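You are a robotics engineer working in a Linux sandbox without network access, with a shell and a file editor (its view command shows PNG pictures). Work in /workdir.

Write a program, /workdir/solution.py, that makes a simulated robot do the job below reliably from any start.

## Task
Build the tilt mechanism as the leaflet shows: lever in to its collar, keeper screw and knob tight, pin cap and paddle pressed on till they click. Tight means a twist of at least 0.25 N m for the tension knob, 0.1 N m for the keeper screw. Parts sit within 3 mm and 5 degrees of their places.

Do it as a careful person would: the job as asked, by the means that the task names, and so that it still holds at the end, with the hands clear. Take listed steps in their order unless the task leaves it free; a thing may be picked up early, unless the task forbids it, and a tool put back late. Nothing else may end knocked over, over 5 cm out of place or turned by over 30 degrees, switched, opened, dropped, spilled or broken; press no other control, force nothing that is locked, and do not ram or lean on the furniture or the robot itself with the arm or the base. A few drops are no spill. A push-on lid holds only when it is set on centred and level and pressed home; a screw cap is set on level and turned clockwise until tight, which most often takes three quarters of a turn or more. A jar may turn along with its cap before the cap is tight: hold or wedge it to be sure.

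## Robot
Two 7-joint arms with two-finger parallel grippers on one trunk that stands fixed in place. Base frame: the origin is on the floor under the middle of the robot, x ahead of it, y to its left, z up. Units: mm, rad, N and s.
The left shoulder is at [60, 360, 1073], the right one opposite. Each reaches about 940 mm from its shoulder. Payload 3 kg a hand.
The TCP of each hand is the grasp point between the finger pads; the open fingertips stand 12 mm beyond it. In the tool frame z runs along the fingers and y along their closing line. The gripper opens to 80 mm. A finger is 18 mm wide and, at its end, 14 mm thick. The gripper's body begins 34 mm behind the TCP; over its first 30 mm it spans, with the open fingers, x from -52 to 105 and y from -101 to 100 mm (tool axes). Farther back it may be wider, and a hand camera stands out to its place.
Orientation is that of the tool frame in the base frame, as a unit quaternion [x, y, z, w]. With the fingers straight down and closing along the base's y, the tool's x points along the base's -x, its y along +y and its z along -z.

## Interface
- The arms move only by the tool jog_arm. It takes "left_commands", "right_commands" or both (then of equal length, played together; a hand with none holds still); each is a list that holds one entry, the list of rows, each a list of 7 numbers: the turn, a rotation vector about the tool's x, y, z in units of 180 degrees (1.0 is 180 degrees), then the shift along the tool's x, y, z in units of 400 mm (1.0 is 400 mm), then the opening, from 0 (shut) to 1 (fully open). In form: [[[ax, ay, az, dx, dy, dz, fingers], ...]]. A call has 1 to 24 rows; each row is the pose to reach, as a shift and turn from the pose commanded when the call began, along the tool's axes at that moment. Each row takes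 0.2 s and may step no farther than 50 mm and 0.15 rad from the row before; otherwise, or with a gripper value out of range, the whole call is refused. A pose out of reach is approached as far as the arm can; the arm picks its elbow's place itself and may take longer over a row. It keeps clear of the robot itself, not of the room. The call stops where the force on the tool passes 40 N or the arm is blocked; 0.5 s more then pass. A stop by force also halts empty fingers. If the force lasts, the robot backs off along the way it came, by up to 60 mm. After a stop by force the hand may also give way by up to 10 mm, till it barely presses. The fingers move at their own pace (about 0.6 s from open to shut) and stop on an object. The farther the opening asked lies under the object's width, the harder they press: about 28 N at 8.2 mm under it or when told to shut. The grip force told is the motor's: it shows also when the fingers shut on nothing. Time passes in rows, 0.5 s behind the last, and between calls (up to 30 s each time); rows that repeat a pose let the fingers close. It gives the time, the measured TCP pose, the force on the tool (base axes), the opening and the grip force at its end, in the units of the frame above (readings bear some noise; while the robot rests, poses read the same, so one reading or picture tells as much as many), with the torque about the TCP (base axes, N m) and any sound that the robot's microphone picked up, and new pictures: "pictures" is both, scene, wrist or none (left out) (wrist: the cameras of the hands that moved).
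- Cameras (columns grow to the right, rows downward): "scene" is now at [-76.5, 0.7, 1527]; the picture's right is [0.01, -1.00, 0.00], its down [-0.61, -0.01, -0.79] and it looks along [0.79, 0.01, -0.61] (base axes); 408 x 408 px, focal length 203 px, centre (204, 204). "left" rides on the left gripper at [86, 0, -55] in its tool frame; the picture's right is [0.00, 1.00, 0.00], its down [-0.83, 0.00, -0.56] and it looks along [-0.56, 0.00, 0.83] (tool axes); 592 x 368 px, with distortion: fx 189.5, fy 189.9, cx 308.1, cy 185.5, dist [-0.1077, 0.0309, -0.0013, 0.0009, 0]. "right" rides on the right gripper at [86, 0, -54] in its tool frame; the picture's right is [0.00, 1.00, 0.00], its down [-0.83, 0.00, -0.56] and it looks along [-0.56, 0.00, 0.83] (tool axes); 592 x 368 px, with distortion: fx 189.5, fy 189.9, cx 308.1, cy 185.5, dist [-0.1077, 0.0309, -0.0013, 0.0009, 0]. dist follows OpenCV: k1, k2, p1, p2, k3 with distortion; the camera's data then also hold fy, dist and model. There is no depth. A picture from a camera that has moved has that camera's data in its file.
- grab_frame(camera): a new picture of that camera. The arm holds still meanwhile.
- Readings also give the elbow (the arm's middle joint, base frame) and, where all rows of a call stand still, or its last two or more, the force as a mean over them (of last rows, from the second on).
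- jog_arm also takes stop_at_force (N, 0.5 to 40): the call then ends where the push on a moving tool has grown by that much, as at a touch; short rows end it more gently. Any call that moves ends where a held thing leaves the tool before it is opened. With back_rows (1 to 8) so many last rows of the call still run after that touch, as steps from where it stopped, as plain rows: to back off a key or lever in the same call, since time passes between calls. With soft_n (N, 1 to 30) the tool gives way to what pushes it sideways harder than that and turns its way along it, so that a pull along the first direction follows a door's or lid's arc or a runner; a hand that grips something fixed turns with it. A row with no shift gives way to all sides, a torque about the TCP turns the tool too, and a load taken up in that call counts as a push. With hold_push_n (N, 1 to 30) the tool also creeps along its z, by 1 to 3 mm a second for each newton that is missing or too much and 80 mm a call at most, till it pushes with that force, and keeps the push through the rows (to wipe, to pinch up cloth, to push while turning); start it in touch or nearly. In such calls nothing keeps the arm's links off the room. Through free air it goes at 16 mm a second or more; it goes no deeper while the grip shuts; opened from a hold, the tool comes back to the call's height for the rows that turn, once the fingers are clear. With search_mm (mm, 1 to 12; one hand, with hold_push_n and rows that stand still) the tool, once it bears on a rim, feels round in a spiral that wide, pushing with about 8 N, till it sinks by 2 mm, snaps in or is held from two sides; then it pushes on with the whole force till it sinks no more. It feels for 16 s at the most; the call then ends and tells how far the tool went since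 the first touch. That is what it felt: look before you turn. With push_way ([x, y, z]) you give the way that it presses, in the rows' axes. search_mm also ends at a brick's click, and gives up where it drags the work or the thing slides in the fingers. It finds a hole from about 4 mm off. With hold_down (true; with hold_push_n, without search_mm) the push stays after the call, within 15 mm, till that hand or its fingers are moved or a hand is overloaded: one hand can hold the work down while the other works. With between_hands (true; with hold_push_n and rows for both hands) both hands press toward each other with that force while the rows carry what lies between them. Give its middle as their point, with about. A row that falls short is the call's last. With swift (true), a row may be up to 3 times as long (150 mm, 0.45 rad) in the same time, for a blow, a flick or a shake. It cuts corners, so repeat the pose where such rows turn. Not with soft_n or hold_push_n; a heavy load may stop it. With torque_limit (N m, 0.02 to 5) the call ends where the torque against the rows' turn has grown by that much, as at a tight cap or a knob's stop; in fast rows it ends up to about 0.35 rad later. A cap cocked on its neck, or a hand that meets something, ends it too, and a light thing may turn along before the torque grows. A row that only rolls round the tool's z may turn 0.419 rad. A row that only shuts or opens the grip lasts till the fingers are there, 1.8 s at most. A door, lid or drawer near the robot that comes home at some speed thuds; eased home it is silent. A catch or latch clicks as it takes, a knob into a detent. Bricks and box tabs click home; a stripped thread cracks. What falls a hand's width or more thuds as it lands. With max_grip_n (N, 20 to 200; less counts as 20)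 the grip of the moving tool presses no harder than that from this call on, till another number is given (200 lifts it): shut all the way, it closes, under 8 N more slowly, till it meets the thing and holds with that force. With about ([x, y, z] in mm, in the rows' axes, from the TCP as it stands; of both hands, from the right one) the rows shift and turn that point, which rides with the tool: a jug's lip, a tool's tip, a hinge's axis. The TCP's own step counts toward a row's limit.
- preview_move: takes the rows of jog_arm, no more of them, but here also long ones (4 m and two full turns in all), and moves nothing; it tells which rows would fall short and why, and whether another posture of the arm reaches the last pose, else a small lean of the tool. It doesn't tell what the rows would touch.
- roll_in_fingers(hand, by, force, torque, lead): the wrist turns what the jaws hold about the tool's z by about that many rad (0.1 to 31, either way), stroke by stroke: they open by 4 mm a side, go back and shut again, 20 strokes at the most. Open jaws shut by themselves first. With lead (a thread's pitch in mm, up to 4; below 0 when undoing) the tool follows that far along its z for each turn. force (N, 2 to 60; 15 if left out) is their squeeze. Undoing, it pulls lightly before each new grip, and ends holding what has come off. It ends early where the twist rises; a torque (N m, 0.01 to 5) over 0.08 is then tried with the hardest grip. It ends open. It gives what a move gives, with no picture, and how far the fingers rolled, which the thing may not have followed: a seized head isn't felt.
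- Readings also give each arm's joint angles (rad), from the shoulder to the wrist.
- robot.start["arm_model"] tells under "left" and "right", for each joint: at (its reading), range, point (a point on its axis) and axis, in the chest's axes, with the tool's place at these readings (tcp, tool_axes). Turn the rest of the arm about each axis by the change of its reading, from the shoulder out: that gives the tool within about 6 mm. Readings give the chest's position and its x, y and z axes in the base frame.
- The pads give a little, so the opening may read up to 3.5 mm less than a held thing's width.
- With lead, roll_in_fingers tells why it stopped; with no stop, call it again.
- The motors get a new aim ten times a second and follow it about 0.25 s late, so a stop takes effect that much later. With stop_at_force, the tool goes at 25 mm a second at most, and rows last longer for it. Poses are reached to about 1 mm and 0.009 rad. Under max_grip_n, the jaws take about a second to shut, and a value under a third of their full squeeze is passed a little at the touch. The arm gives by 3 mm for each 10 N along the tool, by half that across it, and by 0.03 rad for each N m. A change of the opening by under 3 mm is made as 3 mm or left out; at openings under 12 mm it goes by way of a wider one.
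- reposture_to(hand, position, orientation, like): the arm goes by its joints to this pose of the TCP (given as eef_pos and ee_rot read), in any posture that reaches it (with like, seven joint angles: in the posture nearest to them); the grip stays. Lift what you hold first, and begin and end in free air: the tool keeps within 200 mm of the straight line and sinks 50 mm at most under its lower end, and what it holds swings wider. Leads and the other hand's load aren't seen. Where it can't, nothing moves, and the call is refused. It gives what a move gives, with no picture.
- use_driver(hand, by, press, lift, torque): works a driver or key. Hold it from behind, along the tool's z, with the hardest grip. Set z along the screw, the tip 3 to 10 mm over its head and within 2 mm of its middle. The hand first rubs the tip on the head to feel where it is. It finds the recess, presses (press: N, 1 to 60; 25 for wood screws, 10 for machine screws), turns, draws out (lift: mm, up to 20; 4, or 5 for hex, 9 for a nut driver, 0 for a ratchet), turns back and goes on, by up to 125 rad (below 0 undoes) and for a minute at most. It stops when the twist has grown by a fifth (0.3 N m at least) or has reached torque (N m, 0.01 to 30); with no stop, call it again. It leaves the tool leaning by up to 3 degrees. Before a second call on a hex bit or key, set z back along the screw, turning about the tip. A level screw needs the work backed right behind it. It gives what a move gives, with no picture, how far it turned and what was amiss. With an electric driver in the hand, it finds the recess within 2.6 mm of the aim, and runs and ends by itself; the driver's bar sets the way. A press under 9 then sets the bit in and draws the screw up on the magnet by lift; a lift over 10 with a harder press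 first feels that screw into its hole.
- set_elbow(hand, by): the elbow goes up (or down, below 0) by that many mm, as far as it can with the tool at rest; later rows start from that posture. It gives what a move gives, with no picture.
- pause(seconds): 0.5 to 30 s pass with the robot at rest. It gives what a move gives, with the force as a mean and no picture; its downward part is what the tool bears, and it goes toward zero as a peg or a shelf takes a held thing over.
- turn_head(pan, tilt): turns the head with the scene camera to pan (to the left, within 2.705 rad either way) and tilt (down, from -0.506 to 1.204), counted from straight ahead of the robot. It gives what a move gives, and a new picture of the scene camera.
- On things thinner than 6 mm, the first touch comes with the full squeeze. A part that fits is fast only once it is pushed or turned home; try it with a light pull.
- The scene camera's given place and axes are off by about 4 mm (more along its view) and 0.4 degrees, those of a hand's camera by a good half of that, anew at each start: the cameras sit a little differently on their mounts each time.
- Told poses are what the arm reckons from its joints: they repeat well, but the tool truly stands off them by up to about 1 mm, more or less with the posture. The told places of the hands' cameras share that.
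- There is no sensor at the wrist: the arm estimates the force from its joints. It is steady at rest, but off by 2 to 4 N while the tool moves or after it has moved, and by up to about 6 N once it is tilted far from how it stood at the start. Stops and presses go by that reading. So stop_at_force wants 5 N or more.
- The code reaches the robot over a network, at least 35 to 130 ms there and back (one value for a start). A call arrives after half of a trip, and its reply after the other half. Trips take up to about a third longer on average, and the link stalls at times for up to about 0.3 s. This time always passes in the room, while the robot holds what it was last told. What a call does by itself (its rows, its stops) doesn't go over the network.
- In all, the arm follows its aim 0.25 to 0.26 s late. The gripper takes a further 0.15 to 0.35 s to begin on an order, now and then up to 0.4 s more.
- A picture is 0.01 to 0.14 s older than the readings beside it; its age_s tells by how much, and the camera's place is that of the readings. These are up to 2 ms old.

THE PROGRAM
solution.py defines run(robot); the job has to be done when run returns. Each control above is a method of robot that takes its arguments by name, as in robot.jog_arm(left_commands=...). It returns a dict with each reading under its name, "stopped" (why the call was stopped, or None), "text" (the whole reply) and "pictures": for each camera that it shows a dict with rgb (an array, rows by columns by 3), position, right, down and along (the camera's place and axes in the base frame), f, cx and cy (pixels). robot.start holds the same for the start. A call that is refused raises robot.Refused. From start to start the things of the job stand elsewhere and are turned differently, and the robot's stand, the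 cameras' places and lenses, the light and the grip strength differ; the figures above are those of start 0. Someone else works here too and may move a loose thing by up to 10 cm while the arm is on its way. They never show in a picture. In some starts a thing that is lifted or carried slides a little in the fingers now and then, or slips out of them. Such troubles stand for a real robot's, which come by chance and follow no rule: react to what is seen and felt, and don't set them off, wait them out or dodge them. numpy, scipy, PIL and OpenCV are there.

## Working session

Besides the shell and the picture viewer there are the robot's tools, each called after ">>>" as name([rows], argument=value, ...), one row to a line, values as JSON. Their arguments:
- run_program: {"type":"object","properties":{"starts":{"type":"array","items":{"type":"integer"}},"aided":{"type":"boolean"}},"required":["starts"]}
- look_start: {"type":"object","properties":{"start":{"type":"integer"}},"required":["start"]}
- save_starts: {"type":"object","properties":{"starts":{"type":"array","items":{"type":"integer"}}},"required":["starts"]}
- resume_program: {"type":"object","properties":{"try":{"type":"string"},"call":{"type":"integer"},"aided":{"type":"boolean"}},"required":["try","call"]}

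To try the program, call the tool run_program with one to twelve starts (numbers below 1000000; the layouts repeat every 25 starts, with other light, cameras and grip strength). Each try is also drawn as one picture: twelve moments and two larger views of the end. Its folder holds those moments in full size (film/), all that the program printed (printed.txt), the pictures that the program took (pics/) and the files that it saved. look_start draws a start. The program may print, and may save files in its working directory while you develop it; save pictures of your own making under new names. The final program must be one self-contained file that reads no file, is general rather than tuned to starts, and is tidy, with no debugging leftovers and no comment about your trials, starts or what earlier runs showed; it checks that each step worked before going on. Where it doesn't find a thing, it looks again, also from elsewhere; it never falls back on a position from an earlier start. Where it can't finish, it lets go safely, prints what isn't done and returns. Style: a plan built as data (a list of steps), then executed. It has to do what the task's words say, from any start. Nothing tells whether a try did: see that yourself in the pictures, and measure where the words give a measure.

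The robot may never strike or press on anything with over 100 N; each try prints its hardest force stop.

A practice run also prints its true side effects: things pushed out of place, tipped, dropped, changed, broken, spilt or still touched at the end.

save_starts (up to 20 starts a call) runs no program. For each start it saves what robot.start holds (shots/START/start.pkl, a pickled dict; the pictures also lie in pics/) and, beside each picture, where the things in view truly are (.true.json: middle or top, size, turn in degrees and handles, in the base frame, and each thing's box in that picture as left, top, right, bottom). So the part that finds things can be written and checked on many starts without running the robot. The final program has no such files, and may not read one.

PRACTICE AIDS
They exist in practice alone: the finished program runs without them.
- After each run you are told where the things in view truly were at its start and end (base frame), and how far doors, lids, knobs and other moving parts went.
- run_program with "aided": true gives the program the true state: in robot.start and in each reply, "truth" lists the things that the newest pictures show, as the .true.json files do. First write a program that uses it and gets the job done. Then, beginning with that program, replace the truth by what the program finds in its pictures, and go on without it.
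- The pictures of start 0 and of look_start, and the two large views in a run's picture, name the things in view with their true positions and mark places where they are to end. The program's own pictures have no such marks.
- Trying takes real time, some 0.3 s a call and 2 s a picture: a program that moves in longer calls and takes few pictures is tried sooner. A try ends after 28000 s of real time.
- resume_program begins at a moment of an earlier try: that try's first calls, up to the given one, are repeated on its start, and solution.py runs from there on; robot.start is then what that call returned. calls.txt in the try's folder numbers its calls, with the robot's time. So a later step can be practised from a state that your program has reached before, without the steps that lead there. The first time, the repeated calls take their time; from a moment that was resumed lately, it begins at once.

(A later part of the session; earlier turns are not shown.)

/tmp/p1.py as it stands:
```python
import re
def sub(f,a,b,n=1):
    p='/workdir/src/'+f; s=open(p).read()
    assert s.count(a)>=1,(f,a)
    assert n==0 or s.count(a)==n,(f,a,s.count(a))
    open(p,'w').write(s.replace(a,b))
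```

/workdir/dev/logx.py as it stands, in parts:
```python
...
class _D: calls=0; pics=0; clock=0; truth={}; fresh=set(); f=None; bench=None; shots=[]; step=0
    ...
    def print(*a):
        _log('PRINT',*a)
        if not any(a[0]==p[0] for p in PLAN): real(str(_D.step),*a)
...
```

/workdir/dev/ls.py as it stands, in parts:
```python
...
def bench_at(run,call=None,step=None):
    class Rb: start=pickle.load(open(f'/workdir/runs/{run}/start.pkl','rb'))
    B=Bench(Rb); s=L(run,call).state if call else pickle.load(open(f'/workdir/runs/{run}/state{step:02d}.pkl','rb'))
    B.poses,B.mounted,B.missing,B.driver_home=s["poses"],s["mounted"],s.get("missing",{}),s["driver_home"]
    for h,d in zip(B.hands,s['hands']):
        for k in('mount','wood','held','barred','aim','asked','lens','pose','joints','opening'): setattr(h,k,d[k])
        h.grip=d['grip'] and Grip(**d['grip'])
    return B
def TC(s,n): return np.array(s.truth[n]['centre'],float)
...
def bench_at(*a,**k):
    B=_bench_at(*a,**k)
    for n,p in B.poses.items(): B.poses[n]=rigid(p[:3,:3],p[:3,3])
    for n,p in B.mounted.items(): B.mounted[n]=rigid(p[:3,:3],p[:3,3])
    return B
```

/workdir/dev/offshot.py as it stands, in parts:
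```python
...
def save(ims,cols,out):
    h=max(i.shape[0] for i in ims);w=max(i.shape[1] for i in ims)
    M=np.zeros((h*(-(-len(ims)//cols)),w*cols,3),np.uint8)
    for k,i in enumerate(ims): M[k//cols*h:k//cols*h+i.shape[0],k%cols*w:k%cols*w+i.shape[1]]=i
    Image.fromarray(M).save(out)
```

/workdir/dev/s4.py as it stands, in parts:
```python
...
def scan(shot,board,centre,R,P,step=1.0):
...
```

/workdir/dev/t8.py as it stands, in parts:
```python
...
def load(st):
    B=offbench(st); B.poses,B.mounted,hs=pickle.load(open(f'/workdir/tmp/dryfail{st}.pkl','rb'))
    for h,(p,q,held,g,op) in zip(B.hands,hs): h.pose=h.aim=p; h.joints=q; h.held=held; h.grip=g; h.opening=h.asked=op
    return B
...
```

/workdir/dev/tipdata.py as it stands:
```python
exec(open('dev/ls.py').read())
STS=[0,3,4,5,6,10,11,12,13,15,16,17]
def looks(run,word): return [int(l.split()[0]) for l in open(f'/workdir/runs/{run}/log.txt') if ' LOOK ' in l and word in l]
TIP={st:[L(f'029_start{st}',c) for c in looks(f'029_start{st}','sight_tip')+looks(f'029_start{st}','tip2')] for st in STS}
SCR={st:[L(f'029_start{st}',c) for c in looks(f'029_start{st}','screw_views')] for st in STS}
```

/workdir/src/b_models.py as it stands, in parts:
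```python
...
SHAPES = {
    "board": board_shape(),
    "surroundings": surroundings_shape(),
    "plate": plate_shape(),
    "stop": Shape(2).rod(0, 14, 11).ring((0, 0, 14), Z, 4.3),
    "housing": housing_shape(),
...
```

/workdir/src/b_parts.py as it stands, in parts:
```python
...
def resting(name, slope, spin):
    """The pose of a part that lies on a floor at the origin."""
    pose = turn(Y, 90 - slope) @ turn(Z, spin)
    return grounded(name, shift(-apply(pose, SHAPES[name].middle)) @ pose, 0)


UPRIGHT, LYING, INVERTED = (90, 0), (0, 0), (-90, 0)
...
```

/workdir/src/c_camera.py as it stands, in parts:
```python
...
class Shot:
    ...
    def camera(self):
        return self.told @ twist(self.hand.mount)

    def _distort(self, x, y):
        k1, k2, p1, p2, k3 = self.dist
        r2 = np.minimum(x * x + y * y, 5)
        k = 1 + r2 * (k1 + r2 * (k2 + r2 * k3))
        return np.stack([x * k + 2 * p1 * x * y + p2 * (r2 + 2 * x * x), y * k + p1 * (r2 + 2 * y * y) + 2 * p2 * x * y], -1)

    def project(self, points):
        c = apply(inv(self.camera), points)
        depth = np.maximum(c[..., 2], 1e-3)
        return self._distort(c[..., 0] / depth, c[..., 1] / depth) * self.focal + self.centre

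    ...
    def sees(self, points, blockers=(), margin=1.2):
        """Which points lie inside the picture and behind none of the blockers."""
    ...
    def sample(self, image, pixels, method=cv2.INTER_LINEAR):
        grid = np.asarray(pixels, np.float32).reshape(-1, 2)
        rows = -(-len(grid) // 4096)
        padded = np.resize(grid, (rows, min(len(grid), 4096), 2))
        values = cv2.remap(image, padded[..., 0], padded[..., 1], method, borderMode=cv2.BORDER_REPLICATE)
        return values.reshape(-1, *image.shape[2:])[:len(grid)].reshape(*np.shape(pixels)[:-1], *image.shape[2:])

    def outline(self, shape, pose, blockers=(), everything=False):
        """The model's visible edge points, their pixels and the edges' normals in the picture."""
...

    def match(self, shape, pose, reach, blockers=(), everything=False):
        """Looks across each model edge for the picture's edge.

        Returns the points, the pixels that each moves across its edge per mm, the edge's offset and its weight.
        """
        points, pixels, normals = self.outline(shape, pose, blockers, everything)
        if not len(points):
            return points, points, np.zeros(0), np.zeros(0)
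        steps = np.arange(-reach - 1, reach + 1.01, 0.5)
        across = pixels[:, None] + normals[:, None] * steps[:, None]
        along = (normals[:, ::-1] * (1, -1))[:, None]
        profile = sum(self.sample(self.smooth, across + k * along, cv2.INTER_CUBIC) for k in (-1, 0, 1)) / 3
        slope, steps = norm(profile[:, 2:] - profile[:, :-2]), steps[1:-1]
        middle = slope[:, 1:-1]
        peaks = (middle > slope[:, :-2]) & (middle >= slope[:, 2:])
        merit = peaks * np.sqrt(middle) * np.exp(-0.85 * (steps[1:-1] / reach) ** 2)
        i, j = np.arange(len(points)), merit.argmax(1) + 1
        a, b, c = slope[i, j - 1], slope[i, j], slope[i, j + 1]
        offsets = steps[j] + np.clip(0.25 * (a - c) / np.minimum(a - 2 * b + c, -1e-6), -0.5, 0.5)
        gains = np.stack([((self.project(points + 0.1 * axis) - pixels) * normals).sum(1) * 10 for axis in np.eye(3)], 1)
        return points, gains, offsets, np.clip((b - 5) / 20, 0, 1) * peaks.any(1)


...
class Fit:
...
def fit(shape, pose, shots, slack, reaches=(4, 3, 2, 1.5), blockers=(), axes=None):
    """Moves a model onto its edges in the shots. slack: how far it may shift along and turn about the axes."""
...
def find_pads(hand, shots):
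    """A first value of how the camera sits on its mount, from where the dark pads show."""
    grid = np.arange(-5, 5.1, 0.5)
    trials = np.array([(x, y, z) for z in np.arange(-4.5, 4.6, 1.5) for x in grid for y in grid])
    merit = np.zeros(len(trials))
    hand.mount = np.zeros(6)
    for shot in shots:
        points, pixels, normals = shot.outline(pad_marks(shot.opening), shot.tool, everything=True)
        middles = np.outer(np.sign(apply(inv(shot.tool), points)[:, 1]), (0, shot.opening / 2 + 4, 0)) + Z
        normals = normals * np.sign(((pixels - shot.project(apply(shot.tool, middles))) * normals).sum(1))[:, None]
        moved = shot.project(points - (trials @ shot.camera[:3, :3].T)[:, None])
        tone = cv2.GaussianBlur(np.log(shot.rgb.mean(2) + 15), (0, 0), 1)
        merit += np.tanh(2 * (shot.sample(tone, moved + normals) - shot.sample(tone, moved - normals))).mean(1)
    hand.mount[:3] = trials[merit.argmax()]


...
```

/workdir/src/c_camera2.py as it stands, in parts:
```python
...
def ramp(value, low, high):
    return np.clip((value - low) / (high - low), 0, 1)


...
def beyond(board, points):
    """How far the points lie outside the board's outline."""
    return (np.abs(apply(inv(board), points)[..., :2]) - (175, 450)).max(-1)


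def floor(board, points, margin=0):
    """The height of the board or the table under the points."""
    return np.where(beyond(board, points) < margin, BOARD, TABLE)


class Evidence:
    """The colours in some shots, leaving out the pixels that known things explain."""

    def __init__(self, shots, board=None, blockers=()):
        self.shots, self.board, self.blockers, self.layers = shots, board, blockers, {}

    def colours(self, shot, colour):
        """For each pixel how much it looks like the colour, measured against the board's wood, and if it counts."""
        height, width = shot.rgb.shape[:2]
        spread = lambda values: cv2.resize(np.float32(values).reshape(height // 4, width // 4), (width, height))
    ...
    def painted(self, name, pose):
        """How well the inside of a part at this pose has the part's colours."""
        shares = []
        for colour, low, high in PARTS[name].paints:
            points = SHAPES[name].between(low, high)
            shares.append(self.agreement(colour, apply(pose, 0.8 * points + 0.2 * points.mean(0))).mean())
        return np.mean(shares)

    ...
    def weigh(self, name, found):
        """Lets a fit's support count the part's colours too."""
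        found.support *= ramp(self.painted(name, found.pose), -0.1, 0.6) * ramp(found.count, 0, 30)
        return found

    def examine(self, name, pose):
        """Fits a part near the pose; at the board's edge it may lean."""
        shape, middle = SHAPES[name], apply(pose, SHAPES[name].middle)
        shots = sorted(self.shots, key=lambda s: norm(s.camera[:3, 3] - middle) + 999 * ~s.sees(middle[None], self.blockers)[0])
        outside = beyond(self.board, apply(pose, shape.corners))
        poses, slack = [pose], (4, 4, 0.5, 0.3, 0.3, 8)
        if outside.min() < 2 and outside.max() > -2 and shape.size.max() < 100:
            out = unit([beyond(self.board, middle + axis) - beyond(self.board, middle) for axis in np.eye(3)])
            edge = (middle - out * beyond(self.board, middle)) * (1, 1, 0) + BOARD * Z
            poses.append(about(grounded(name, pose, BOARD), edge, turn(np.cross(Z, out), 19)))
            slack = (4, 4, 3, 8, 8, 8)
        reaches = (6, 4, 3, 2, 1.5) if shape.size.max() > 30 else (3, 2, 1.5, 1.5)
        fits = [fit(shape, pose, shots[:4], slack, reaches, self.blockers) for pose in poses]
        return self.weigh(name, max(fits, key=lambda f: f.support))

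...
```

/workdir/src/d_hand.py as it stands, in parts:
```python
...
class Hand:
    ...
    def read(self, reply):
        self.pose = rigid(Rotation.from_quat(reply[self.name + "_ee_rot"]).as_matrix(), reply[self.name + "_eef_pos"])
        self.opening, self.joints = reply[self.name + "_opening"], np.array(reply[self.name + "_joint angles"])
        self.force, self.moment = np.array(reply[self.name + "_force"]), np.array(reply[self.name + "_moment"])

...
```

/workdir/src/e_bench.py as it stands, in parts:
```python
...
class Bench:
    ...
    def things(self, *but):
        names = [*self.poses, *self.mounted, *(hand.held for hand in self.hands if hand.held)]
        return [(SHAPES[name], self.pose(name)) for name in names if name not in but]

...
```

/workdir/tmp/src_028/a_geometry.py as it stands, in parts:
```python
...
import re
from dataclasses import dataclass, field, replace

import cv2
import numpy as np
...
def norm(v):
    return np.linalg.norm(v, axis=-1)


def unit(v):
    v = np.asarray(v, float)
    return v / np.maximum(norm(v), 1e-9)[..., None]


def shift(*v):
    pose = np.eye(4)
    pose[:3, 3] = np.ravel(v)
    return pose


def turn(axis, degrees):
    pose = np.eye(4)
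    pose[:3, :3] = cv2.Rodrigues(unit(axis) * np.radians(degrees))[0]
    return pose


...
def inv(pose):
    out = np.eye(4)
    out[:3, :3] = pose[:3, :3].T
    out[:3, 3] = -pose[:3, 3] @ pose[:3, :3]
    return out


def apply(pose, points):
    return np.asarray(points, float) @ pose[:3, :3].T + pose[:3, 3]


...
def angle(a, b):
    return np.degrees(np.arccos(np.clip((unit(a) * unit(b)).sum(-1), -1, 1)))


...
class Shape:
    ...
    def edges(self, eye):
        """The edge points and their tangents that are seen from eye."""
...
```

View /workdir/tmp/a.png

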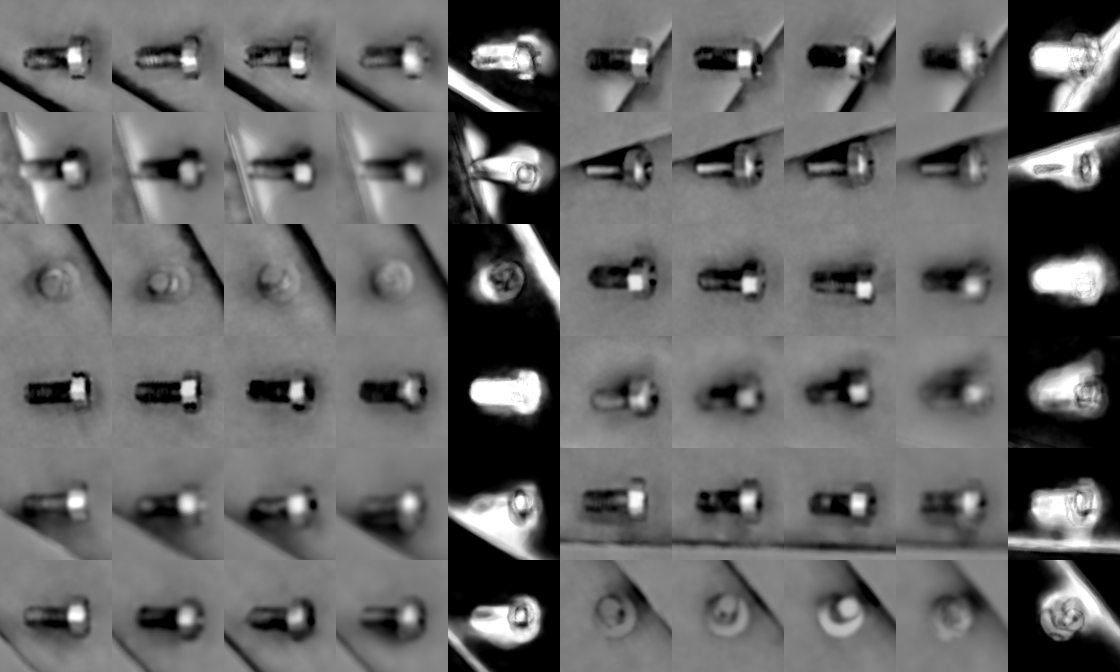

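```bash
cd /workdir; export OMP_NUM_THREADS=1; cat > dev/s6.py <<'E'
__name__='x'
exec(open('dev/s4.py').read())
from scipy.ndimage import maximum_filter
def gleam(shot,ground,pts,sig=1.0):
    tone=cv2.GaussianBlur(np.log(shot.rgb.mean(2)+15),(0,0),sig); out=[]
    for pose in POSES[:24]:
        v=shot.sample(tone,shot.project(ground[:,:,None]+apply(pose,pts))); out.append(v)
    return np.array(out)
PTS=np.array([(-4.8,0,13.2),(-2.3,0,9),(-2.3,0,5),(-2,4.2,13.4),(-2,-4.2,13.4),(0,5.5,5),(0,-5.5,5),(0,0,-3)])
print(apply(POSES[0],PTS).round(1))
D={}
for st in STS:
    S=SCR[st]; t=TC(S[0],'screw'); B=bench_at(f'029_start{st}',S[0].no)
    r=[scan(s,B.board,t+(.3,-.4,0),14,(0.03,.7,0)) for s in S]
    D[st]=np.array([x[0] for x in r]),np.array([gleam(s,r[0][2],PTS) for s in S]),r[0][2]
pickle.dump(D,open('tmp/s6.pkl','wb'))
E
python3 dev/s6.py
cat > dev/s7.py <<'E'
exec(open('/workdir/dev/base.py').read())
from scipy.ndimage import maximum_filter
REF=pickle.load(open('tmp/screw_ref.pkl','rb')); D=pickle.load(open('tmp/s6.pkl','rb'))
POSES=[turn(Z,y)@resting('screw',14,0) for y in range(0,360,15)]+[resting('screw',*INVERTED)]
def good(pose,ref):
    m=SHAPES['screw'].middle
    return norm(apply(pose,m)-apply(ref,m))<2 and angle(pose[:3,2],ref[:3,2])<20
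for lam,mu,c0 in [(0,0,0),(8,0,4),(15,0,8),(8,8,8),(15,8,12),(15,15,15),(15,15,10),(25,15,20)]:
  txt=str((lam,mu,c0))
  for name,idx in (('obl',range(7)),('top',range(7,12))):
    for n in (1,2,3):
        bad=[];tot=0;mg=[];ss=[]
        for st,(sc,g,ground) in D.items():
            head=np.tanh(3*(g[...,0]-(2*g[...,1]+g[...,3]+g[...,4])/4))
            shank=np.tanh(3*((g[...,5]+g[...,6]+g[...,7])/3-(g[...,1]+g[...,2])/2))
            s=sc.copy(); s[:,:24]+=lam*head+mu*shank; s[:,24]+=c0
            for c in itertools.combinations(idx,n):
                if n>1 and min(np.diff(c))<(2 if name=='obl' else 1): continue
                m=s[list(c)].mean(0); k,i,j=np.unravel_index(m.argmax(),m.shape); tot+=1; ss.append(m.max())
                if not good(shift(ground[i,j])@POSES[k],REF[st]): bad.append(st)
        txt+='\n   %s%d %d/%d %s min %.0f'%(name,n,len(bad),tot,{s:bad.count(s) for s in set(bad)},min(ss))
  print(txt)
E
python3 dev/s7.py
```

```text
[[  4.1   0.   10.1]
 [  0.6   0.    6.7]
 [ -3.3   0.    5.7]
 [  4.9   4.2   7.5]
 [  4.9  -4.2   7.5]
 [ -2.7   5.5   3.5]
 [ -2.7  -5.5   3.5]
 [-10.5   0.    1.6]]
(0, 0, 0)
   obl1 32/84 {0: 2, 3: 3, 4: 2, 6: 4, 10: 2, 11: 1, 12: 3, 13: 3, 15: 3, 16: 4, 17: 5} min 16
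   obl2 23/180 {3: 3, 10: 3, 12: 1, 13: 1, 15: 5, 16: 4, 17: 6} min 13
   obl3 6/120 {16: 2, 17: 1, 15: 3} min 12
   top1 16/60 {0: 1, 6: 3, 10: 1, 12: 1, 13: 1, 15: 4, 16: 4, 17: 1} min 17
   top2 9/120 {16: 2, 10: 1, 6: 3, 15: 3} min 14
   top3 8/120 {16: 1, 10: 1, 6: 4, 15: 2} min 12
(8, 0, 4)
   obl1 24/84 {3: 3, 4: 2, 6: 4, 10: 3, 11: 1, 13: 2, 15: 2, 16: 2, 17: 5} min 19
   obl2 12/180 {3: 1, 10: 2, 13: 1, 15: 4, 16: 2, 17: 2} min 15
   obl3 5/120 {16: 2, 15: 3} min 17
   top1 10/60 {6: 2, 10: 1, 12: 1, 15: 3, 16: 2, 17: 1} min 21
   top2 7/120 {16: 1, 12: 1, 15: 5} min 18
   top3 2/120 {16: 1, 6: 1} min 17
(15, 0, 8)
   obl1 28/84 {0: 1, 3: 1, 4: 4, 6: 5, 10: 3, 12: 1, 13: 3, 15: 2, 16: 2, 17: 6} min 24
   obl2 15/180 {3: 1, 10: 2, 13: 1, 15: 5, 16: 2, 17: 4} min 19
   obl3 6/120 {16: 2, 15: 4} min 21
   top1 8/60 {6: 1, 10: 1, 12: 1, 15: 2, 16: 2, 17: 1} min 25
   top2 6/120 {16: 1, 12: 1, 15: 4} min 22
   top3 3/120 {16: 1, 15: 2} min 22
(8, 8, 8)
   obl1 30/84 {0: 1, 3: 1, 4: 2, 6: 5, 10: 5, 11: 1, 12: 2, 13: 2, 15: 2, 16: 4, 17: 5} min 25
   obl2 31/180 {0: 1, 3: 1, 6: 8, 10: 7, 12: 4, 13: 1, 15: 5, 16: 2, 17: 2} min 19
   obl3 14/120 {6: 3, 10: 3, 12: 4, 15: 3, 16: 1} min 19
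   top1 11/60 {6: 2, 10: 1, 12: 2, 15: 3, 16: 2, 17: 1} min 25
   top2 13/120 {6: 5, 10: 1, 12: 3, 15: 3, 16: 1} min 22
   top3 8/120 {12: 1, 6: 7} min 22
(15, 8, 12)
   obl1 30/84 {0: 1, 3: 1, 4: 2, 6: 6, 10: 5, 11: 1, 12: 2, 13: 3, 15: 2, 16: 3, 17: 4} min 29
   obl2 24/180 {6: 6, 10: 4, 12: 3, 13: 1, 15: 5, 16: 2, 17: 3} min 23
   obl3 12/120 {6: 3, 10: 1, 12: 3, 15: 4, 16: 1} min 23
   top1 12/60 {4: 2, 6: 2, 10: 1, 12: 2, 15: 2, 16: 2, 17: 1} min 29
   top2 16/120 {4: 3, 6: 3, 10: 1, 12: 4, 15: 4, 16: 1} min 26
   top3 10/120 {4: 2, 12: 4, 6: 3, 15: 1} min 27
(15, 15, 15)
   obl1 36/84 {0: 1, 3: 3, 4: 2, 6: 6, 10: 5, 11: 1, 12: 4, 13: 2, 15: 2, 16: 3, 17: 7} min 32
   obl2 52/180 {0: 2, 4: 2, 6: 14, 10: 8, 12: 12, 13: 1, 15: 5, 16: 3, 17: 5} min 27
   obl3 25/120 {3: 1, 6: 6, 10: 6, 12: 8, 15: 3, 16: 1} min 25
   top1 14/60 {4: 3, 6: 2, 10: 1, 12: 2, 15: 2, 16: 2, 17: 2} min 33
   top2 25/120 {4: 6, 6: 6, 10: 1, 12: 5, 15: 4, 16: 1, 17: 2} min 32
   top3 20/120 {4: 6, 12: 5, 6: 9} min 31
(15, 15, 10)
   obl1 41/84 {0: 1, 3: 3, 4: 7, 6: 6, 10: 5, 11: 1, 12: 4, 13: 2, 15: 2, 16: 3, 17: 7} min 30
   obl2 67/180 {0: 2, 4: 7, 6: 14, 10: 8, 12: 12, 13: 1, 15: 5, 16: 3, 17: 15} min 27
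   obl3 35/120 {3: 1, 6: 6, 10: 6, 12: 8, 15: 3, 16: 1, 17: 10} min 25
   top1 18/60 {4: 4, 6: 2, 10: 1, 12: 2, 15: 2, 16: 2, 17: 5} min 31
   top2 35/120 {4: 9, 6: 6, 10: 1, 12: 5, 15: 4, 16: 1, 17: 9} min 30
   top3 34/120 {17: 10, 4: 10, 12: 5, 6: 9} min 30
(25, 15, 20)
   obl1 43/84 {0: 1, 3: 2, 4: 6, 5: 1, 6: 6, 10: 5, 11: 2, 12: 4, 13: 2, 15: 3, 16: 4, 17: 7} min 38
   obl2 59/180 {0: 1, 3: 1, 4: 4, 6: 14, 10: 9, 12: 10, 13: 1, 15: 5, 16: 3, 17: 11} min 33
   obl3 33/120 {6: 10, 10: 4, 12: 9, 15: 4, 16: 3, 17: 3} min 32
   top1 17/60 {4: 4, 6: 2, 10: 1, 12: 3, 15: 1, 16: 2, 17: 4} min 39
   top2 31/120 {4: 8, 6: 5, 10: 1, 12: 6, 15: 4, 16: 1, 17: 6} min 37
   top3 25/120 {17: 4, 4: 10, 12: 5, 6: 6} min 37
```

```bash
cd /workdir; export OMP_NUM_THREADS=1; cat > dev/s7.py <<'E'
exec(open('/workdir/dev/base.py').read())
from scipy.ndimage import maximum_filter, gaussian_filter
REF=pickle.load(open('tmp/screw_ref.pkl','rb')); D=pickle.load(open('tmp/s6.pkl','rb'))
POSES=[turn(Z,y)@resting('screw',14,0) for y in range(0,360,15)]+[resting('screw',*INVERTED)]
m0=SHAPES['screw'].middle
for lam,c0,dil in [(10,5,1),(10,5,2),(10,5,3)]:
  print(lam,c0,dil)
  for name,idx in (('top',range(7,12)),):
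    for n in (2,3):
        bad=[];E=[]
        for st,(sc,g,ground) in D.items():
            head=np.tanh(3*(g[...,0]-(2*g[...,1]+g[...,3]+g[...,4])/4))
            s=sc.copy(); s[:,:24]+=lam*head; s[:,24]+=c0
            if dil==3: s=(s+maximum_filter(s,(1,1,3,3)))/2
            if dil==2: s=gaussian_filter(s,(0,0,.6,.6))
            for c in itertools.combinations(idx,n):
                m=s[list(c)].mean(0); k,i,j=np.unravel_index(m.argmax(),m.shape)
                pose=shift(ground[i,j])@POSES[k]; ref=REF[st]
                e=apply(inv(ref),apply(pose,m0))-m0; a=angle(pose[:3,2],ref[:3,2]); E.append((*np.abs(e),a))
                if norm(e)>2 or a>20: bad.append('%d:%s %.0f'%(st,np.round(e,1),a))
        print('  ',name,n,np.percentile(E,95,0).round(1),bad)
E
python3 dev/s7.py
```

```text
10 5 1
   top 2 [ 0.8  1.5  1.1 11. ] ['12:[ 0.1 -2.1 -0.5] 2', '15:[0.2 2.9 1.3] 0', '15:[-2.6  0.5  4.8] 104', '15:[-2.8 -0.7  4.1] 104', '15:[0.4 1.  1.8] 0', '16:[-0.1 -1.9 -0.6] 3']
   top 3 [0.3 1.  1.1 3.6] ['15:[0.4 1.  1.8] 0', '15:[-2.6  0.5  4.8] 104', '16:[-0.1 -1.9 -0.6] 3']
10 5 2
   top 2 [0.8 1.5 1.1 4. ] ['15:[0.3 1.9 1.5] 0', '15:[-2.6  0.5  4.8] 104', '15:[-2.8 -0.7  4.1] 104', '15:[0.4 0.  2. ] 0', '16:[-0.1 -1.9 -0.6] 3']
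   top 3 [0.8 1.3 0.9 3.6] []
10 5 3
   top 2 [0.8 1.5 1.1 3.6] ['12:[ 0.1 -2.1 -0.5] 2', '15:[0.2 2.9 1.3] 0', '15:[0.4 1.  1.8] 0', '16:[-0.1 -1.9 -0.6] 3']
   top 3 [0.8 1.3 0.9 3.6] ['15:[0.4 1.  1.8] 0', '16:[-0.1 -1.9 -0.6] 3']
```

```bash
cd /workdir; export OMP_NUM_THREADS=1
cat > /tmp/e1.py <<'E'
exec(open('/tmp/p1.py').read())
sub('c_camera2.py','''    def examine(self, name, pose):
        """Fits a part near the pose; at the board's edge it may lean."""
        shape, middle = SHAPES[name], apply(pose, SHAPES[name].middle)
        shots = sorted(self.shots, key=lambda s: norm(s.camera[:3, 3] - middle) + 999 * ~s.sees(middle[None], self.blockers)[0])
''','''    def nearest(self, point, count):
        return sorted(self.shots, key=lambda s: norm(s.camera[:3, 3] - point) + 999 * ~s.sees(point[None], self.blockers)[0])[:count]

    def scan_screw(self, centre, radius):
        """The screw is too small and shiny to be drawn onto its edges, so every pose near the centre is tried."""
        poses = [resting("screw", *INVERTED)] + [turn(Z, yaw) @ resting("screw", 14, 0) for yaw in range(0, 360, 15)]
        ground = centre + np.moveaxis(np.mgrid[-radius:radius + 1, -radius:radius + 1, :1], 0, -1)[:, :, 0]
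        ground[..., 2] = floor(self.board, ground)
        origin, shots = ground.mean((0, 1)), self.nearest(centre, 3)
        scores = np.zeros((len(poses), *ground.shape[:2]), np.float32)
        for shot in shots:
            moves = (shot.project(ground + 4 * Z) - shot.project(origin + 4 * Z))[:, :, None]
            for score, pose in zip(scores, shift(origin) @ poses):
                score += (shot.along_edges(SHAPES["screw"], pose, moves) + gleam(shot, pose, moves)) / len(shots)
        scores = np.array([cv2.GaussianBlur(score, (0, 0), 0.6) for score in scores])
        k, i, j = np.unravel_index(scores.argmax(), scores.shape)
        return Fit(shift(ground[i, j]) @ poses[k], scores.max() / 60, 30)

    def examine(self, name, pose):
        """Fits a part near the pose; at the board's edge it may lean."""
        shape, middle = SHAPES[name], apply(pose, SHAPES[name].middle)
        if name == "screw":
            return self.weigh(name, self.scan_screw(middle, 6))
''')
sub('c_camera2.py','fits = [fit(shape, pose, shots[:4], slack,','fits = [fit(shape, pose, self.nearest(middle, 4), slack,')
sub('c_camera2.py','''class Evidence:
''','''def gleam(shot, pose, moves):
    """How much brighter the head of a lying screw shows than what is next to it, for each move in the picture."""
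    if abs(pose[2, 2]) > 0.9:
        return 5
    spots = np.array([(-4.8, 0, 13.2), (-2.3, 0, 9), (-2, 4.2, 13.4), (-2, -4.2, 13.4)])
    return 10 * np.tanh(3 * shot.sample(shot.tone, shot.project(apply(pose, spots)) + moves) @ (1, -0.5, -0.25, -0.25))


class Evidence:
''')
sub('c_camera.py','''    def _distort(self''','''    @cached_property
    def tone(self):
        return cv2.GaussianBlur(np.log(self.rgb.mean(2) + 15), (0, 0), 1)

    @cached_property
    def grain(self):
        """The cosine and sine of twice the direction of the edges, fading where they are faint."""
        x, y = (cv2.Sobel(np.log(self.smooth + 15), -1, *order, scale=1 / 8) for order in ((1, 0), (0, 1)))
        return np.dstack([(y * y - x * x).mean(2), -2 * (x * y).mean(2)]) / ((x * x + y * y).mean(2, keepdims=True) + 0.03 ** 2)

    def _distort(self''')
sub('c_camera.py','''    def match(self, shape''','''    def along_edges(self, shape, pose, moves):
        """How many of the model's edge points have an edge of their direction, for each move in the picture."""
        eye = apply(inv(pose), self.camera[:3, 3])
        points, tangents = shape.edges(eye)
        pixels = self.project(apply(pose, points))
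        x, y = unit(self.project(apply(pose, points + 0.1 * tangents)) - pixels).T
        wanted = np.c_[x * x - y * y, 2 * x * y] * norm(np.cross(tangents, unit(eye)))[:, None]
        return (self.sample(self.grain, pixels + moves) * wanted).sum((-1, -2))

    def match(self, shape''')
sub('c_camera.py','''        tone = cv2.GaussianBlur(np.log(shot.rgb.mean(2) + 15), (0, 0), 1)
        merit += np.tanh(2 * (shot.sample(tone, moved + normals) - shot.sample(tone, moved - normals))).mean(1)''','''        merit += np.tanh(2 * (shot.sample(shot.tone, moved + normals) - shot.sample(shot.tone, moved - normals))).mean(1)''')
sub('a_geometry.py','from dataclasses import dataclass, field, replace\n','from dataclasses import dataclass, field, replace\nfrom functools import cached_property\n')
E
python3 /tmp/e1.py; cat dev/base.py; cat > dev/s8.py <<'E'
exec(open('dev/tipdata.py').read())
import time
REF=pickle.load(open('tmp/screw_ref.pkl','rb')); m0=SHAPES['screw'].middle
for st in STS:
    S=SCR[st]; t=TC(S[0],'screw'); B=bench_at(f'029_start{st}',S[0].no); B.poses.pop('screw',None)
    txt='%2d'%st
    for c in ((7,9,11),(8,9,10)):
        ev=Evidence([S[i] for i in c],B.board,B.things())
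        f=ev.scan_screw(t+(.3,-.4,0),12); e=apply(inv(REF[st]),apply(f.pose,m0))-m0
        txt+=' | e%.1f a%.0f s%.2f p%.2f'%(norm(e),angle(f.pose[:3,2],REF[st][:3,2]),f.support,ev.painted('screw',f.pose))
    nul=[]
    for d in itertools.product((-56,-28,0,28,56),repeat=2):
        if any(d):
            f=ev.scan_screw(t+(*d,0),12); p=ev.painted('screw',f.pose); nul.append((round(float(f.support),2),round(float(p),2)))
    print(txt,'null',sorted(nul)[::-1][:3],sorted(nul,key=lambda x:-x[0]*x[1])[:3])
E
time python3 dev/s8.py
```

```text
"""offline helpers: exec(open('dev/base.py').read())"""
import glob,json,pickle,os,re,time,sys
exec(''.join(open(f).read() for f in sorted(glob.glob('/workdir/src/*.py'))))
np.set_printoptions(precision=1,suppress=True,linewidth=170)
NAMES={'mechanism plate':'plate','rubber stop':'stop','rocker housing':'housing','pivot pin':'pin','tension spring':'spring','spring sleeve':'sleeve','spring washer':'washer','height lever':'lever','lever keeper':'keeper','short gas lift':'gas lift','pin cap':'cap','tension knob':'knob','height paddle':'paddle','cross screwdriver':'screwdriver','keeper screw':'screw'}
def offtruth(st):
    t={}
    for f in glob.glob(f'/workdir/shots/{st}/pics/*.true.json'):
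        for x in json.load(open(f))['things']: t[NAMES.get(x['name'],x['name'])]=x
    for f in glob.glob(f'/workdir/runs/026_start{st}/survey.pkl'):
        for d in pickle.load(open(f,'rb')):
            for x in d['truth'] or []: t[NAMES.get(x['name'],x['name'])]=x
    return t
def world(st,seed=0):
    t=offtruth(st); rng=np.random.default_rng(st+100*seed)
    board=shift(t['pin']['centre'][0]+134,t['pin']['centre'][1]-321,749)
    W={'board':board,'surroundings':board}
    for n,x in t.items():
        if n not in PARTS: continue
        c=np.array(x['centre'],float); fl=shift(c[0],c[1],float(floor(board,c)))
        if PARTS[n].cradle is not None: W[n]=board@PARTS[n].cradle
        elif n in('plate','housing'): W[n]=fl@turn(Z,x['yaw']+90)
        elif n=='keeper': W[n]=fl@turn(Z,x['yaw']-90)
        elif n=='paddle': W[n]=fl@turn(Z,x['yaw']-180)@resting(n,*LYING)
        elif n=='screw': W[n]=fl@turn(Z,rng.uniform(0,360))@resting(n,*(INVERTED if x['tilt']>150 else (14,0)))
        elif x['tilt']>5:
            out=unit([beyond(board,c+a)-beyond(board,c) for a in np.eye(3)])
            W[n]=shift(c)@turn(np.cross(Z,out),x['tilt'])@shift(-SHAPES[n].middle)
        else: W[n]=fl
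    W['screwdriver']=board@shift(76,-250,0)@turn(Z,90)@resting('screwdriver',2.3,0)
    W.setdefault('screw',board@shift(38,-440,0)@turn(Z,rng.uniform(0,360))@resting("screw",14,0))
    W.setdefault('washer',board@PARTS['washer'].cradle)
    return W
def sethand(h,p):
    h.pose=h.aim=p; h.joints=h.arm.strain([p])[1][0]
def offbench(st,on=(),seed=0):
    class Rb: start=pickle.load(open(f'/workdir/shots/{st}/start.pkl','rb'))
    B=Bench(Rb); B.poses=world(st,seed)
    if on: B.poses['plate']=B.board@WORK
    for n in on:
        if n!='plate': del B.poses[n]; B.mounted[n]=SEATS[n]
    for h in B.hands: sethand(h,parked(h))
    return B
def why(B,h,tool,op,*but):
    c,q=h.arm.strain([tool]); sh=h.shape(op)
    print('strain',c,q.round(2).tolist(),'wrist',h.arm.links(q)[0][-1],'floor %.1f'%B.headroom(sh,tool),
          {n:round(g,1) for n in [*B.poses,*B.mounted] if n not in but and (g:=gap(sh,tool,apply(B.pose(n),SHAPES[n].cloud)))<15})
 0 | e1.0 a2 s0.39 p0.65 | e0.6 a2 s0.45 p0.69 null [(0.39, 0.01), (0.33, 0.03), (0.3, 0.43)] [(0.3, 0.43), (0.24, 0.31), (0.33, 0.03)]
 3 | e0.6 a1 s0.49 p0.58 | e0.6 a1 s0.52 p0.65 null [(0.31, 0.0), (0.26, 0.24), (0.26, 0.17)] [(0.23, 0.31), (0.16, 0.39), (0.26, 0.24)]
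 4 | e1.7 a0 s0.32 p0.36 | e1.7 a0 s0.30 p0.32 null [(0.32, 0.01), (0.29, 0.38), (0.28, 0.04)] [(0.29, 0.38), (0.24, 0.41), (0.22, 0.36)]
 5 | e0.5 a4 s0.51 p0.96 | e0.5 a4 s0.54 p0.97 null [(0.38, 0.0), (0.27, 0.11), (0.24, 0.0)] [(0.27, 0.11), (0.12, 0.1), (0.12, 0.08)]
 6 | e0.5 a1 s0.37 p0.53 | e0.6 a1 s0.42 p0.67 null [(0.37, 0.0), (0.34, 0.01), (0.29, 0.0)] [(0.23, 0.28), (0.19, 0.16), (0.17, 0.16)]
10 | e0.2 a1 s0.48 p0.74 | e0.2 a1 s0.52 p0.79 null [(0.35, 0.01), (0.33, 0.0), (0.26, 0.0)] [(0.24, 0.16), (0.22, 0.12), (0.2, 0.1)]
11 | e0.2 a4 s0.41 p0.91 | e1.0 a4 s0.42 p0.92 null [(0.26, 0.37), (0.25, 0.41), (0.25, 0.01)] [(0.25, 0.41), (0.26, 0.37), (0.2, 0.43)]
12 | e0.3 a2 s0.44 p0.61 | e0.3 a2 s0.42 p0.59 null [(0.26, 0.01), (0.25, 0.0), (0.25, 0.0)] [(0.22, 0.25), (0.21, 0.16), (0.17, 0.17)]
13 | e0.3 a3 s0.41 p0.95 | e0.8 a3 s0.52 p0.96 null [(0.18, 0.14), (0.17, 0.0), (0.17, 0.0)] [(0.18, 0.14), (0.16, 0.09), (0.16, 0.07)]
15 | e1.1 a0 s0.30 p0.57 | e0.5 a0 s0.39 p0.65 null [(0.38, 0.0), (0.31, 0.02), (0.23, 0.02)] [(0.18, 0.46), (0.2, 0.37), (0.16, 0.33)]
16 | e0.7 a3 s0.44 p0.69 | e1.0 a3 s0.46 p0.85 null [(0.28, 0.0), (0.28, 0.0), (0.24, 0.01)] [(0.23, 0.37), (0.19, 0.42), (0.19, 0.23)]
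17 | e0.9 a0 s0.37 p0.50 | e0.1 a0 s0.37 p0.62 null [(0.4, 0.0), (0.32, 0.0), (0.28, 0.0)] [(0.18, 0.61), (0.21, 0.28), (0.2, 0.26)]
real	0m47.792s
user	0m45.672s
sys	0m0.660s
```

```bash
cd /workdir; export OMP_NUM_THREADS=1; cat > dev/s9.py <<'E'
exec(open('dev/tipdata.py').read())
REF=pickle.load(open('tmp/screw_ref.pkl','rb')); m0=SHAPES['screw'].middle
tiles=[]
for st in (0,4,11,15,17,16):
    S=SCR[st]; t=TC(S[0],'screw'); B=bench_at(f'029_start{st}',S[0].no); B.poses.pop('screw',None)
    ev=Evidence([S[i] for i in (8,9,10)],B.board,B.things())
    fs=[ev.weigh('screw',ev.scan_screw(t+(*d,0),12)) for d in itertools.product((-56,-28,0,28,56),repeat=2)]
    fs=[fs[12]]+sorted(fs[:12]+fs[13:],key=lambda f:-f.support)[:2]
    for f in fs:
        s=S[9]; c=apply(f.pose,m0); u,v=np.clip(s.project(c).round().astype(int),30,(560,337)); K=4
        im=cv2.resize(np.uint8(s.rgb[v-30:v+30,u-30:u+30]),None,fx=K,fy=K,interpolation=cv2.INTER_CUBIC)
        for p in s.outline(SHAPES['screw'],f.pose,everything=True)[1]: cv2.circle(im,tuple(((p-(u-30,v-30)+.5)*K).astype(int)),1,(255,0,0),-1)
        cv2.putText(im,'%d %.2f b%.0f'%(st,f.support,beyond(B.board,c)),(2,14),0,.55,(255,255,0),1); tiles.append(im)
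Image.fromarray(np.vstack([np.hstack(tiles[i:i+6]) for i in range(0,18,6)])).save('tmp/a.png')
E
python3 dev/s9.py
```

```text
(no output)
```

View /workdir/tmp/a.png

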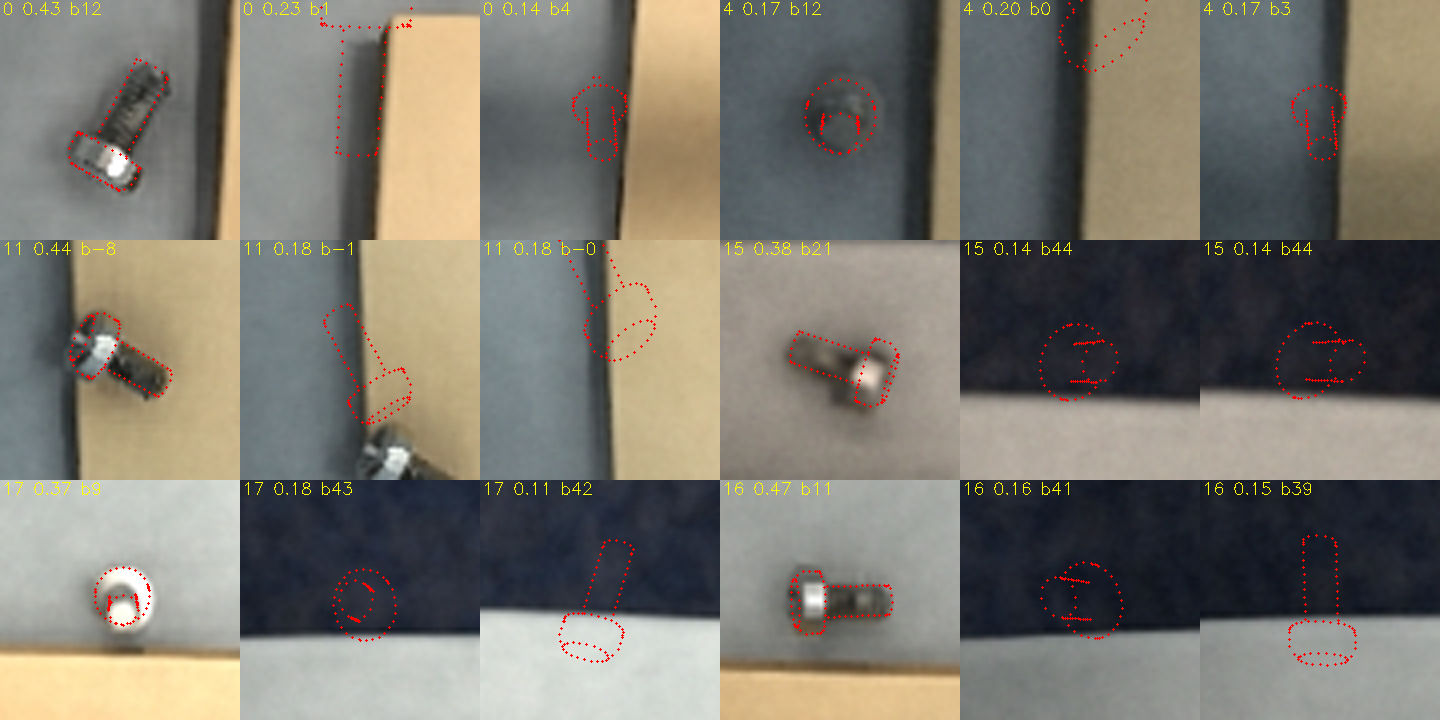

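```bash
cd /workdir; export OMP_NUM_THREADS=1; cat > /tmp/e1.py <<'E'
exec(open('/tmp/p1.py').read())
sub('c_camera.py','''        """The cosine and sine of twice the direction of the edges, fading where they are faint."""
''','''        """The cosine and sine of twice the direction of the short edges, fading where they are faint."""
''')
sub('c_camera.py','''        return np.dstack([(y * y - x * x).mean(2), -2 * (x * y).mean(2)]) / ((x * x + y * y).mean(2, keepdims=True) + 0.03 ** 2)
''','''        grain = np.dstack([(y * y - x * x).mean(2), -2 * (x * y).mean(2)]) / ((x * x + y * y).mean(2, keepdims=True) + 0.03 ** 2)
        half = np.arctan2(grain[..., 1], grain[..., 0]) / 2
        pixels, along = np.indices(half.shape[::-1]).T, np.dstack([np.cos(half), np.sin(half)])
        goes_on = np.min([(self.sample(grain, pixels + k * along) * unit(grain)).sum(2) for k in (-15, 15)], 0)
        return np.float32(grain * ramp(goes_on, 0.3, 0.1)[..., None])
''')
sub('c_camera2.py','''    return 10 * np.tanh(3 * shot.sample(shot.tone, shot.project(apply(pose, spots)) + moves) @ (1, -0.5, -0.25, -0.25))
''','''    tones = shot.sample(shot.tone, shot.project(apply(pose, spots)) + moves)
    return 10 * np.tanh(3 * (tones[..., 0] - tones[..., 1:].max(-1)))
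''')
E
python3 /tmp/e1.py; cat > dev/s8.py <<'E'
exec(open('dev/tipdata.py').read())
import time
REF=pickle.load(open('tmp/screw_ref.pkl','rb')); m0=SHAPES['screw'].middle
for st in STS:
    S=SCR[st]; t=TC(S[0],'screw'); B=bench_at(f'029_start{st}',S[0].no); B.poses.pop('screw',None)
    R=[]
    for c in itertools.combinations(range(7,12),3):
        ev=Evidence([S[i] for i in c],B.board,B.things())
        f=ev.scan_screw(t+(.3,-.4,0),12); e=apply(inv(REF[st]),apply(f.pose,m0))-m0
        R.append((norm(e),angle(f.pose[:3,2],REF[st][:3,2]),f.support,ev.painted('screw',f.pose)))
    R=np.array(R); nul=[]
    for d in itertools.product((-56,-28,0,28,56),repeat=2):
        if any(d):
            f=ev.scan_screw(t+(*d,0),12); p=ev.painted('screw',f.pose); nul.append((round(float(f.support),2),round(float(p),2)))
    print('%2d e%.1f a%.0f bad %d s%.2f..%.2f p%.2f'%(st,*R[:,:2].max(0),((R[:,0]>2.2)|(R[:,1]>20)).sum(),R[:,2].min(),R[:,2].max(),R[:,3].min()),'null',sorted(nul)[::-1][:3],sorted(nul,key=lambda x:-x[0]*x[1])[:2])
E
time python3 dev/s8.py
```

```text
 0 e1.0 a2 bad 0 s0.30..0.43 p0.65 null [(0.18, 0.03), (0.17, 0.46), (0.17, 0.04)] [(0.15, 0.53), (0.17, 0.46)]
 3 e1.3 a1 bad 0 s0.38..0.44 p0.51 null [(0.2, 0.0), (0.2, 0.0), (0.19, 0.01)] [(0.14, 0.51), (0.11, 0.54)]
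 4 e1.7 a0 bad 0 s0.29..0.36 p0.23 null [(0.27, 0.0), (0.21, 0.0), (0.19, 0.04)] [(0.13, 0.49), (0.14, 0.43)]
 5 e1.4 a11 bad 0 s0.42..0.55 p0.90 null [(0.34, 0.01), (0.24, 0.15), (0.24, 0.0)] [(0.24, 0.15), (0.1, 0.24)]
 6 e1.0 a14 bad 0 s0.32..0.38 p0.48 null [(0.23, 0.0), (0.18, 0.0), (0.18, 0.0)] [(0.13, 0.32), (0.13, 0.26)]
10 e0.2 a1 bad 0 s0.39..0.49 p0.68 null [(0.18, 0.0), (0.17, 0.08), (0.17, 0.0)] [(0.13, 0.5), (0.14, 0.43)]
11 e1.3 a11 bad 0 s0.32..0.41 p0.86 null [(0.18, 0.0), (0.17, 0.0), (0.16, 0.03)] [(0.15, 0.54), (0.12, 0.41)]
12 e0.9 a2 bad 0 s0.28..0.30 p0.52 null [(0.21, 0.0), (0.18, 0.0), (0.17, 0.04)] [(0.12, 0.36), (0.13, 0.32)]
13 e1.1 a3 bad 0 s0.33..0.47 p0.90 null [(0.16, 0.01), (0.15, 0.17), (0.15, 0.0)] [(0.12, 0.33), (0.15, 0.17)]
15 e5.6 a104 bad 4 s0.24..0.35 p0.47 null [(0.18, 0.0), (0.18, 0.0), (0.18, 0.0)] [(0.13, 0.48), (0.13, 0.27)]
16 e1.1 a3 bad 0 s0.34..0.45 p0.63 null [(0.2, 0.0), (0.18, 0.12), (0.18, 0.0)] [(0.13, 0.78), (0.13, 0.55)]
17 e1.3 a0 bad 0 s0.33..0.38 p0.33 null [(0.26, 0.0), (0.21, 0.0), (0.2, 0.0)] [(0.15, 0.42), (0.13, 0.48)]
real	1m7.750s
user	1m5.447s
sys	0m1.766s
```

```bash
cd /workdir; export OMP_NUM_THREADS=1; cat > dev/s10.py <<'E'
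exec(open('dev/tipdata.py').read())
REF=pickle.load(open('tmp/screw_ref.pkl','rb')); m0=SHAPES['screw'].middle
st=15
S=SCR[st]; t=TC(S[0],'screw'); B=bench_at(f'029_start{st}',S[0].no); B.poses.pop('screw',None)
print(S[0].hand.mount)
tiles=[]
for i in range(7,12):
    ev=Evidence([S[i]],B.board,B.things()); f=ev.scan_screw(t,12); e=apply(f.pose,m0)-apply(REF[st],m0)
    print(i,e,angle(f.pose[:3,2],REF[st][:3,2]),f.support)
    s=S[i]; u,v=s.project(t).round().astype(int); K=7
    im=cv2.resize(np.uint8(s.rgb[v-20:v+20,u-20:u+20]),None,fx=K,fy=K,interpolation=cv2.INTER_CUBIC)
    for pose,col in((f.pose,(255,0,0)),(REF[st],(0,255,0))):
        for p in s.outline(SHAPES['screw'],pose,everything=True)[1]: cv2.circle(im,tuple(((p-(u-20,v-20)+.5)*K).astype(int)),1,col,-1)
    tiles.append(im)
Image.fromarray(np.hstack(tiles)).save('tmp/a.png')
E
python3 dev/s10.py
```

```text
[-5.1  0.3  1.4 -0.1  0.4 -0.1]
7 [-1.8  2.4  0.1] 0.08426834775683092 0.39494
8 [-1.8  1.4  0.1] 0.08426834775683092 0.3649355
9 [-0.8 -0.6  0.1] 0.08426834775683092 0.44793782
10 [ 0.2 -0.6  0.1] 0.08426834775683092 0.38874656
11 [0.2 1.4 0.1] 0.08426834775683092 0.38083223
```

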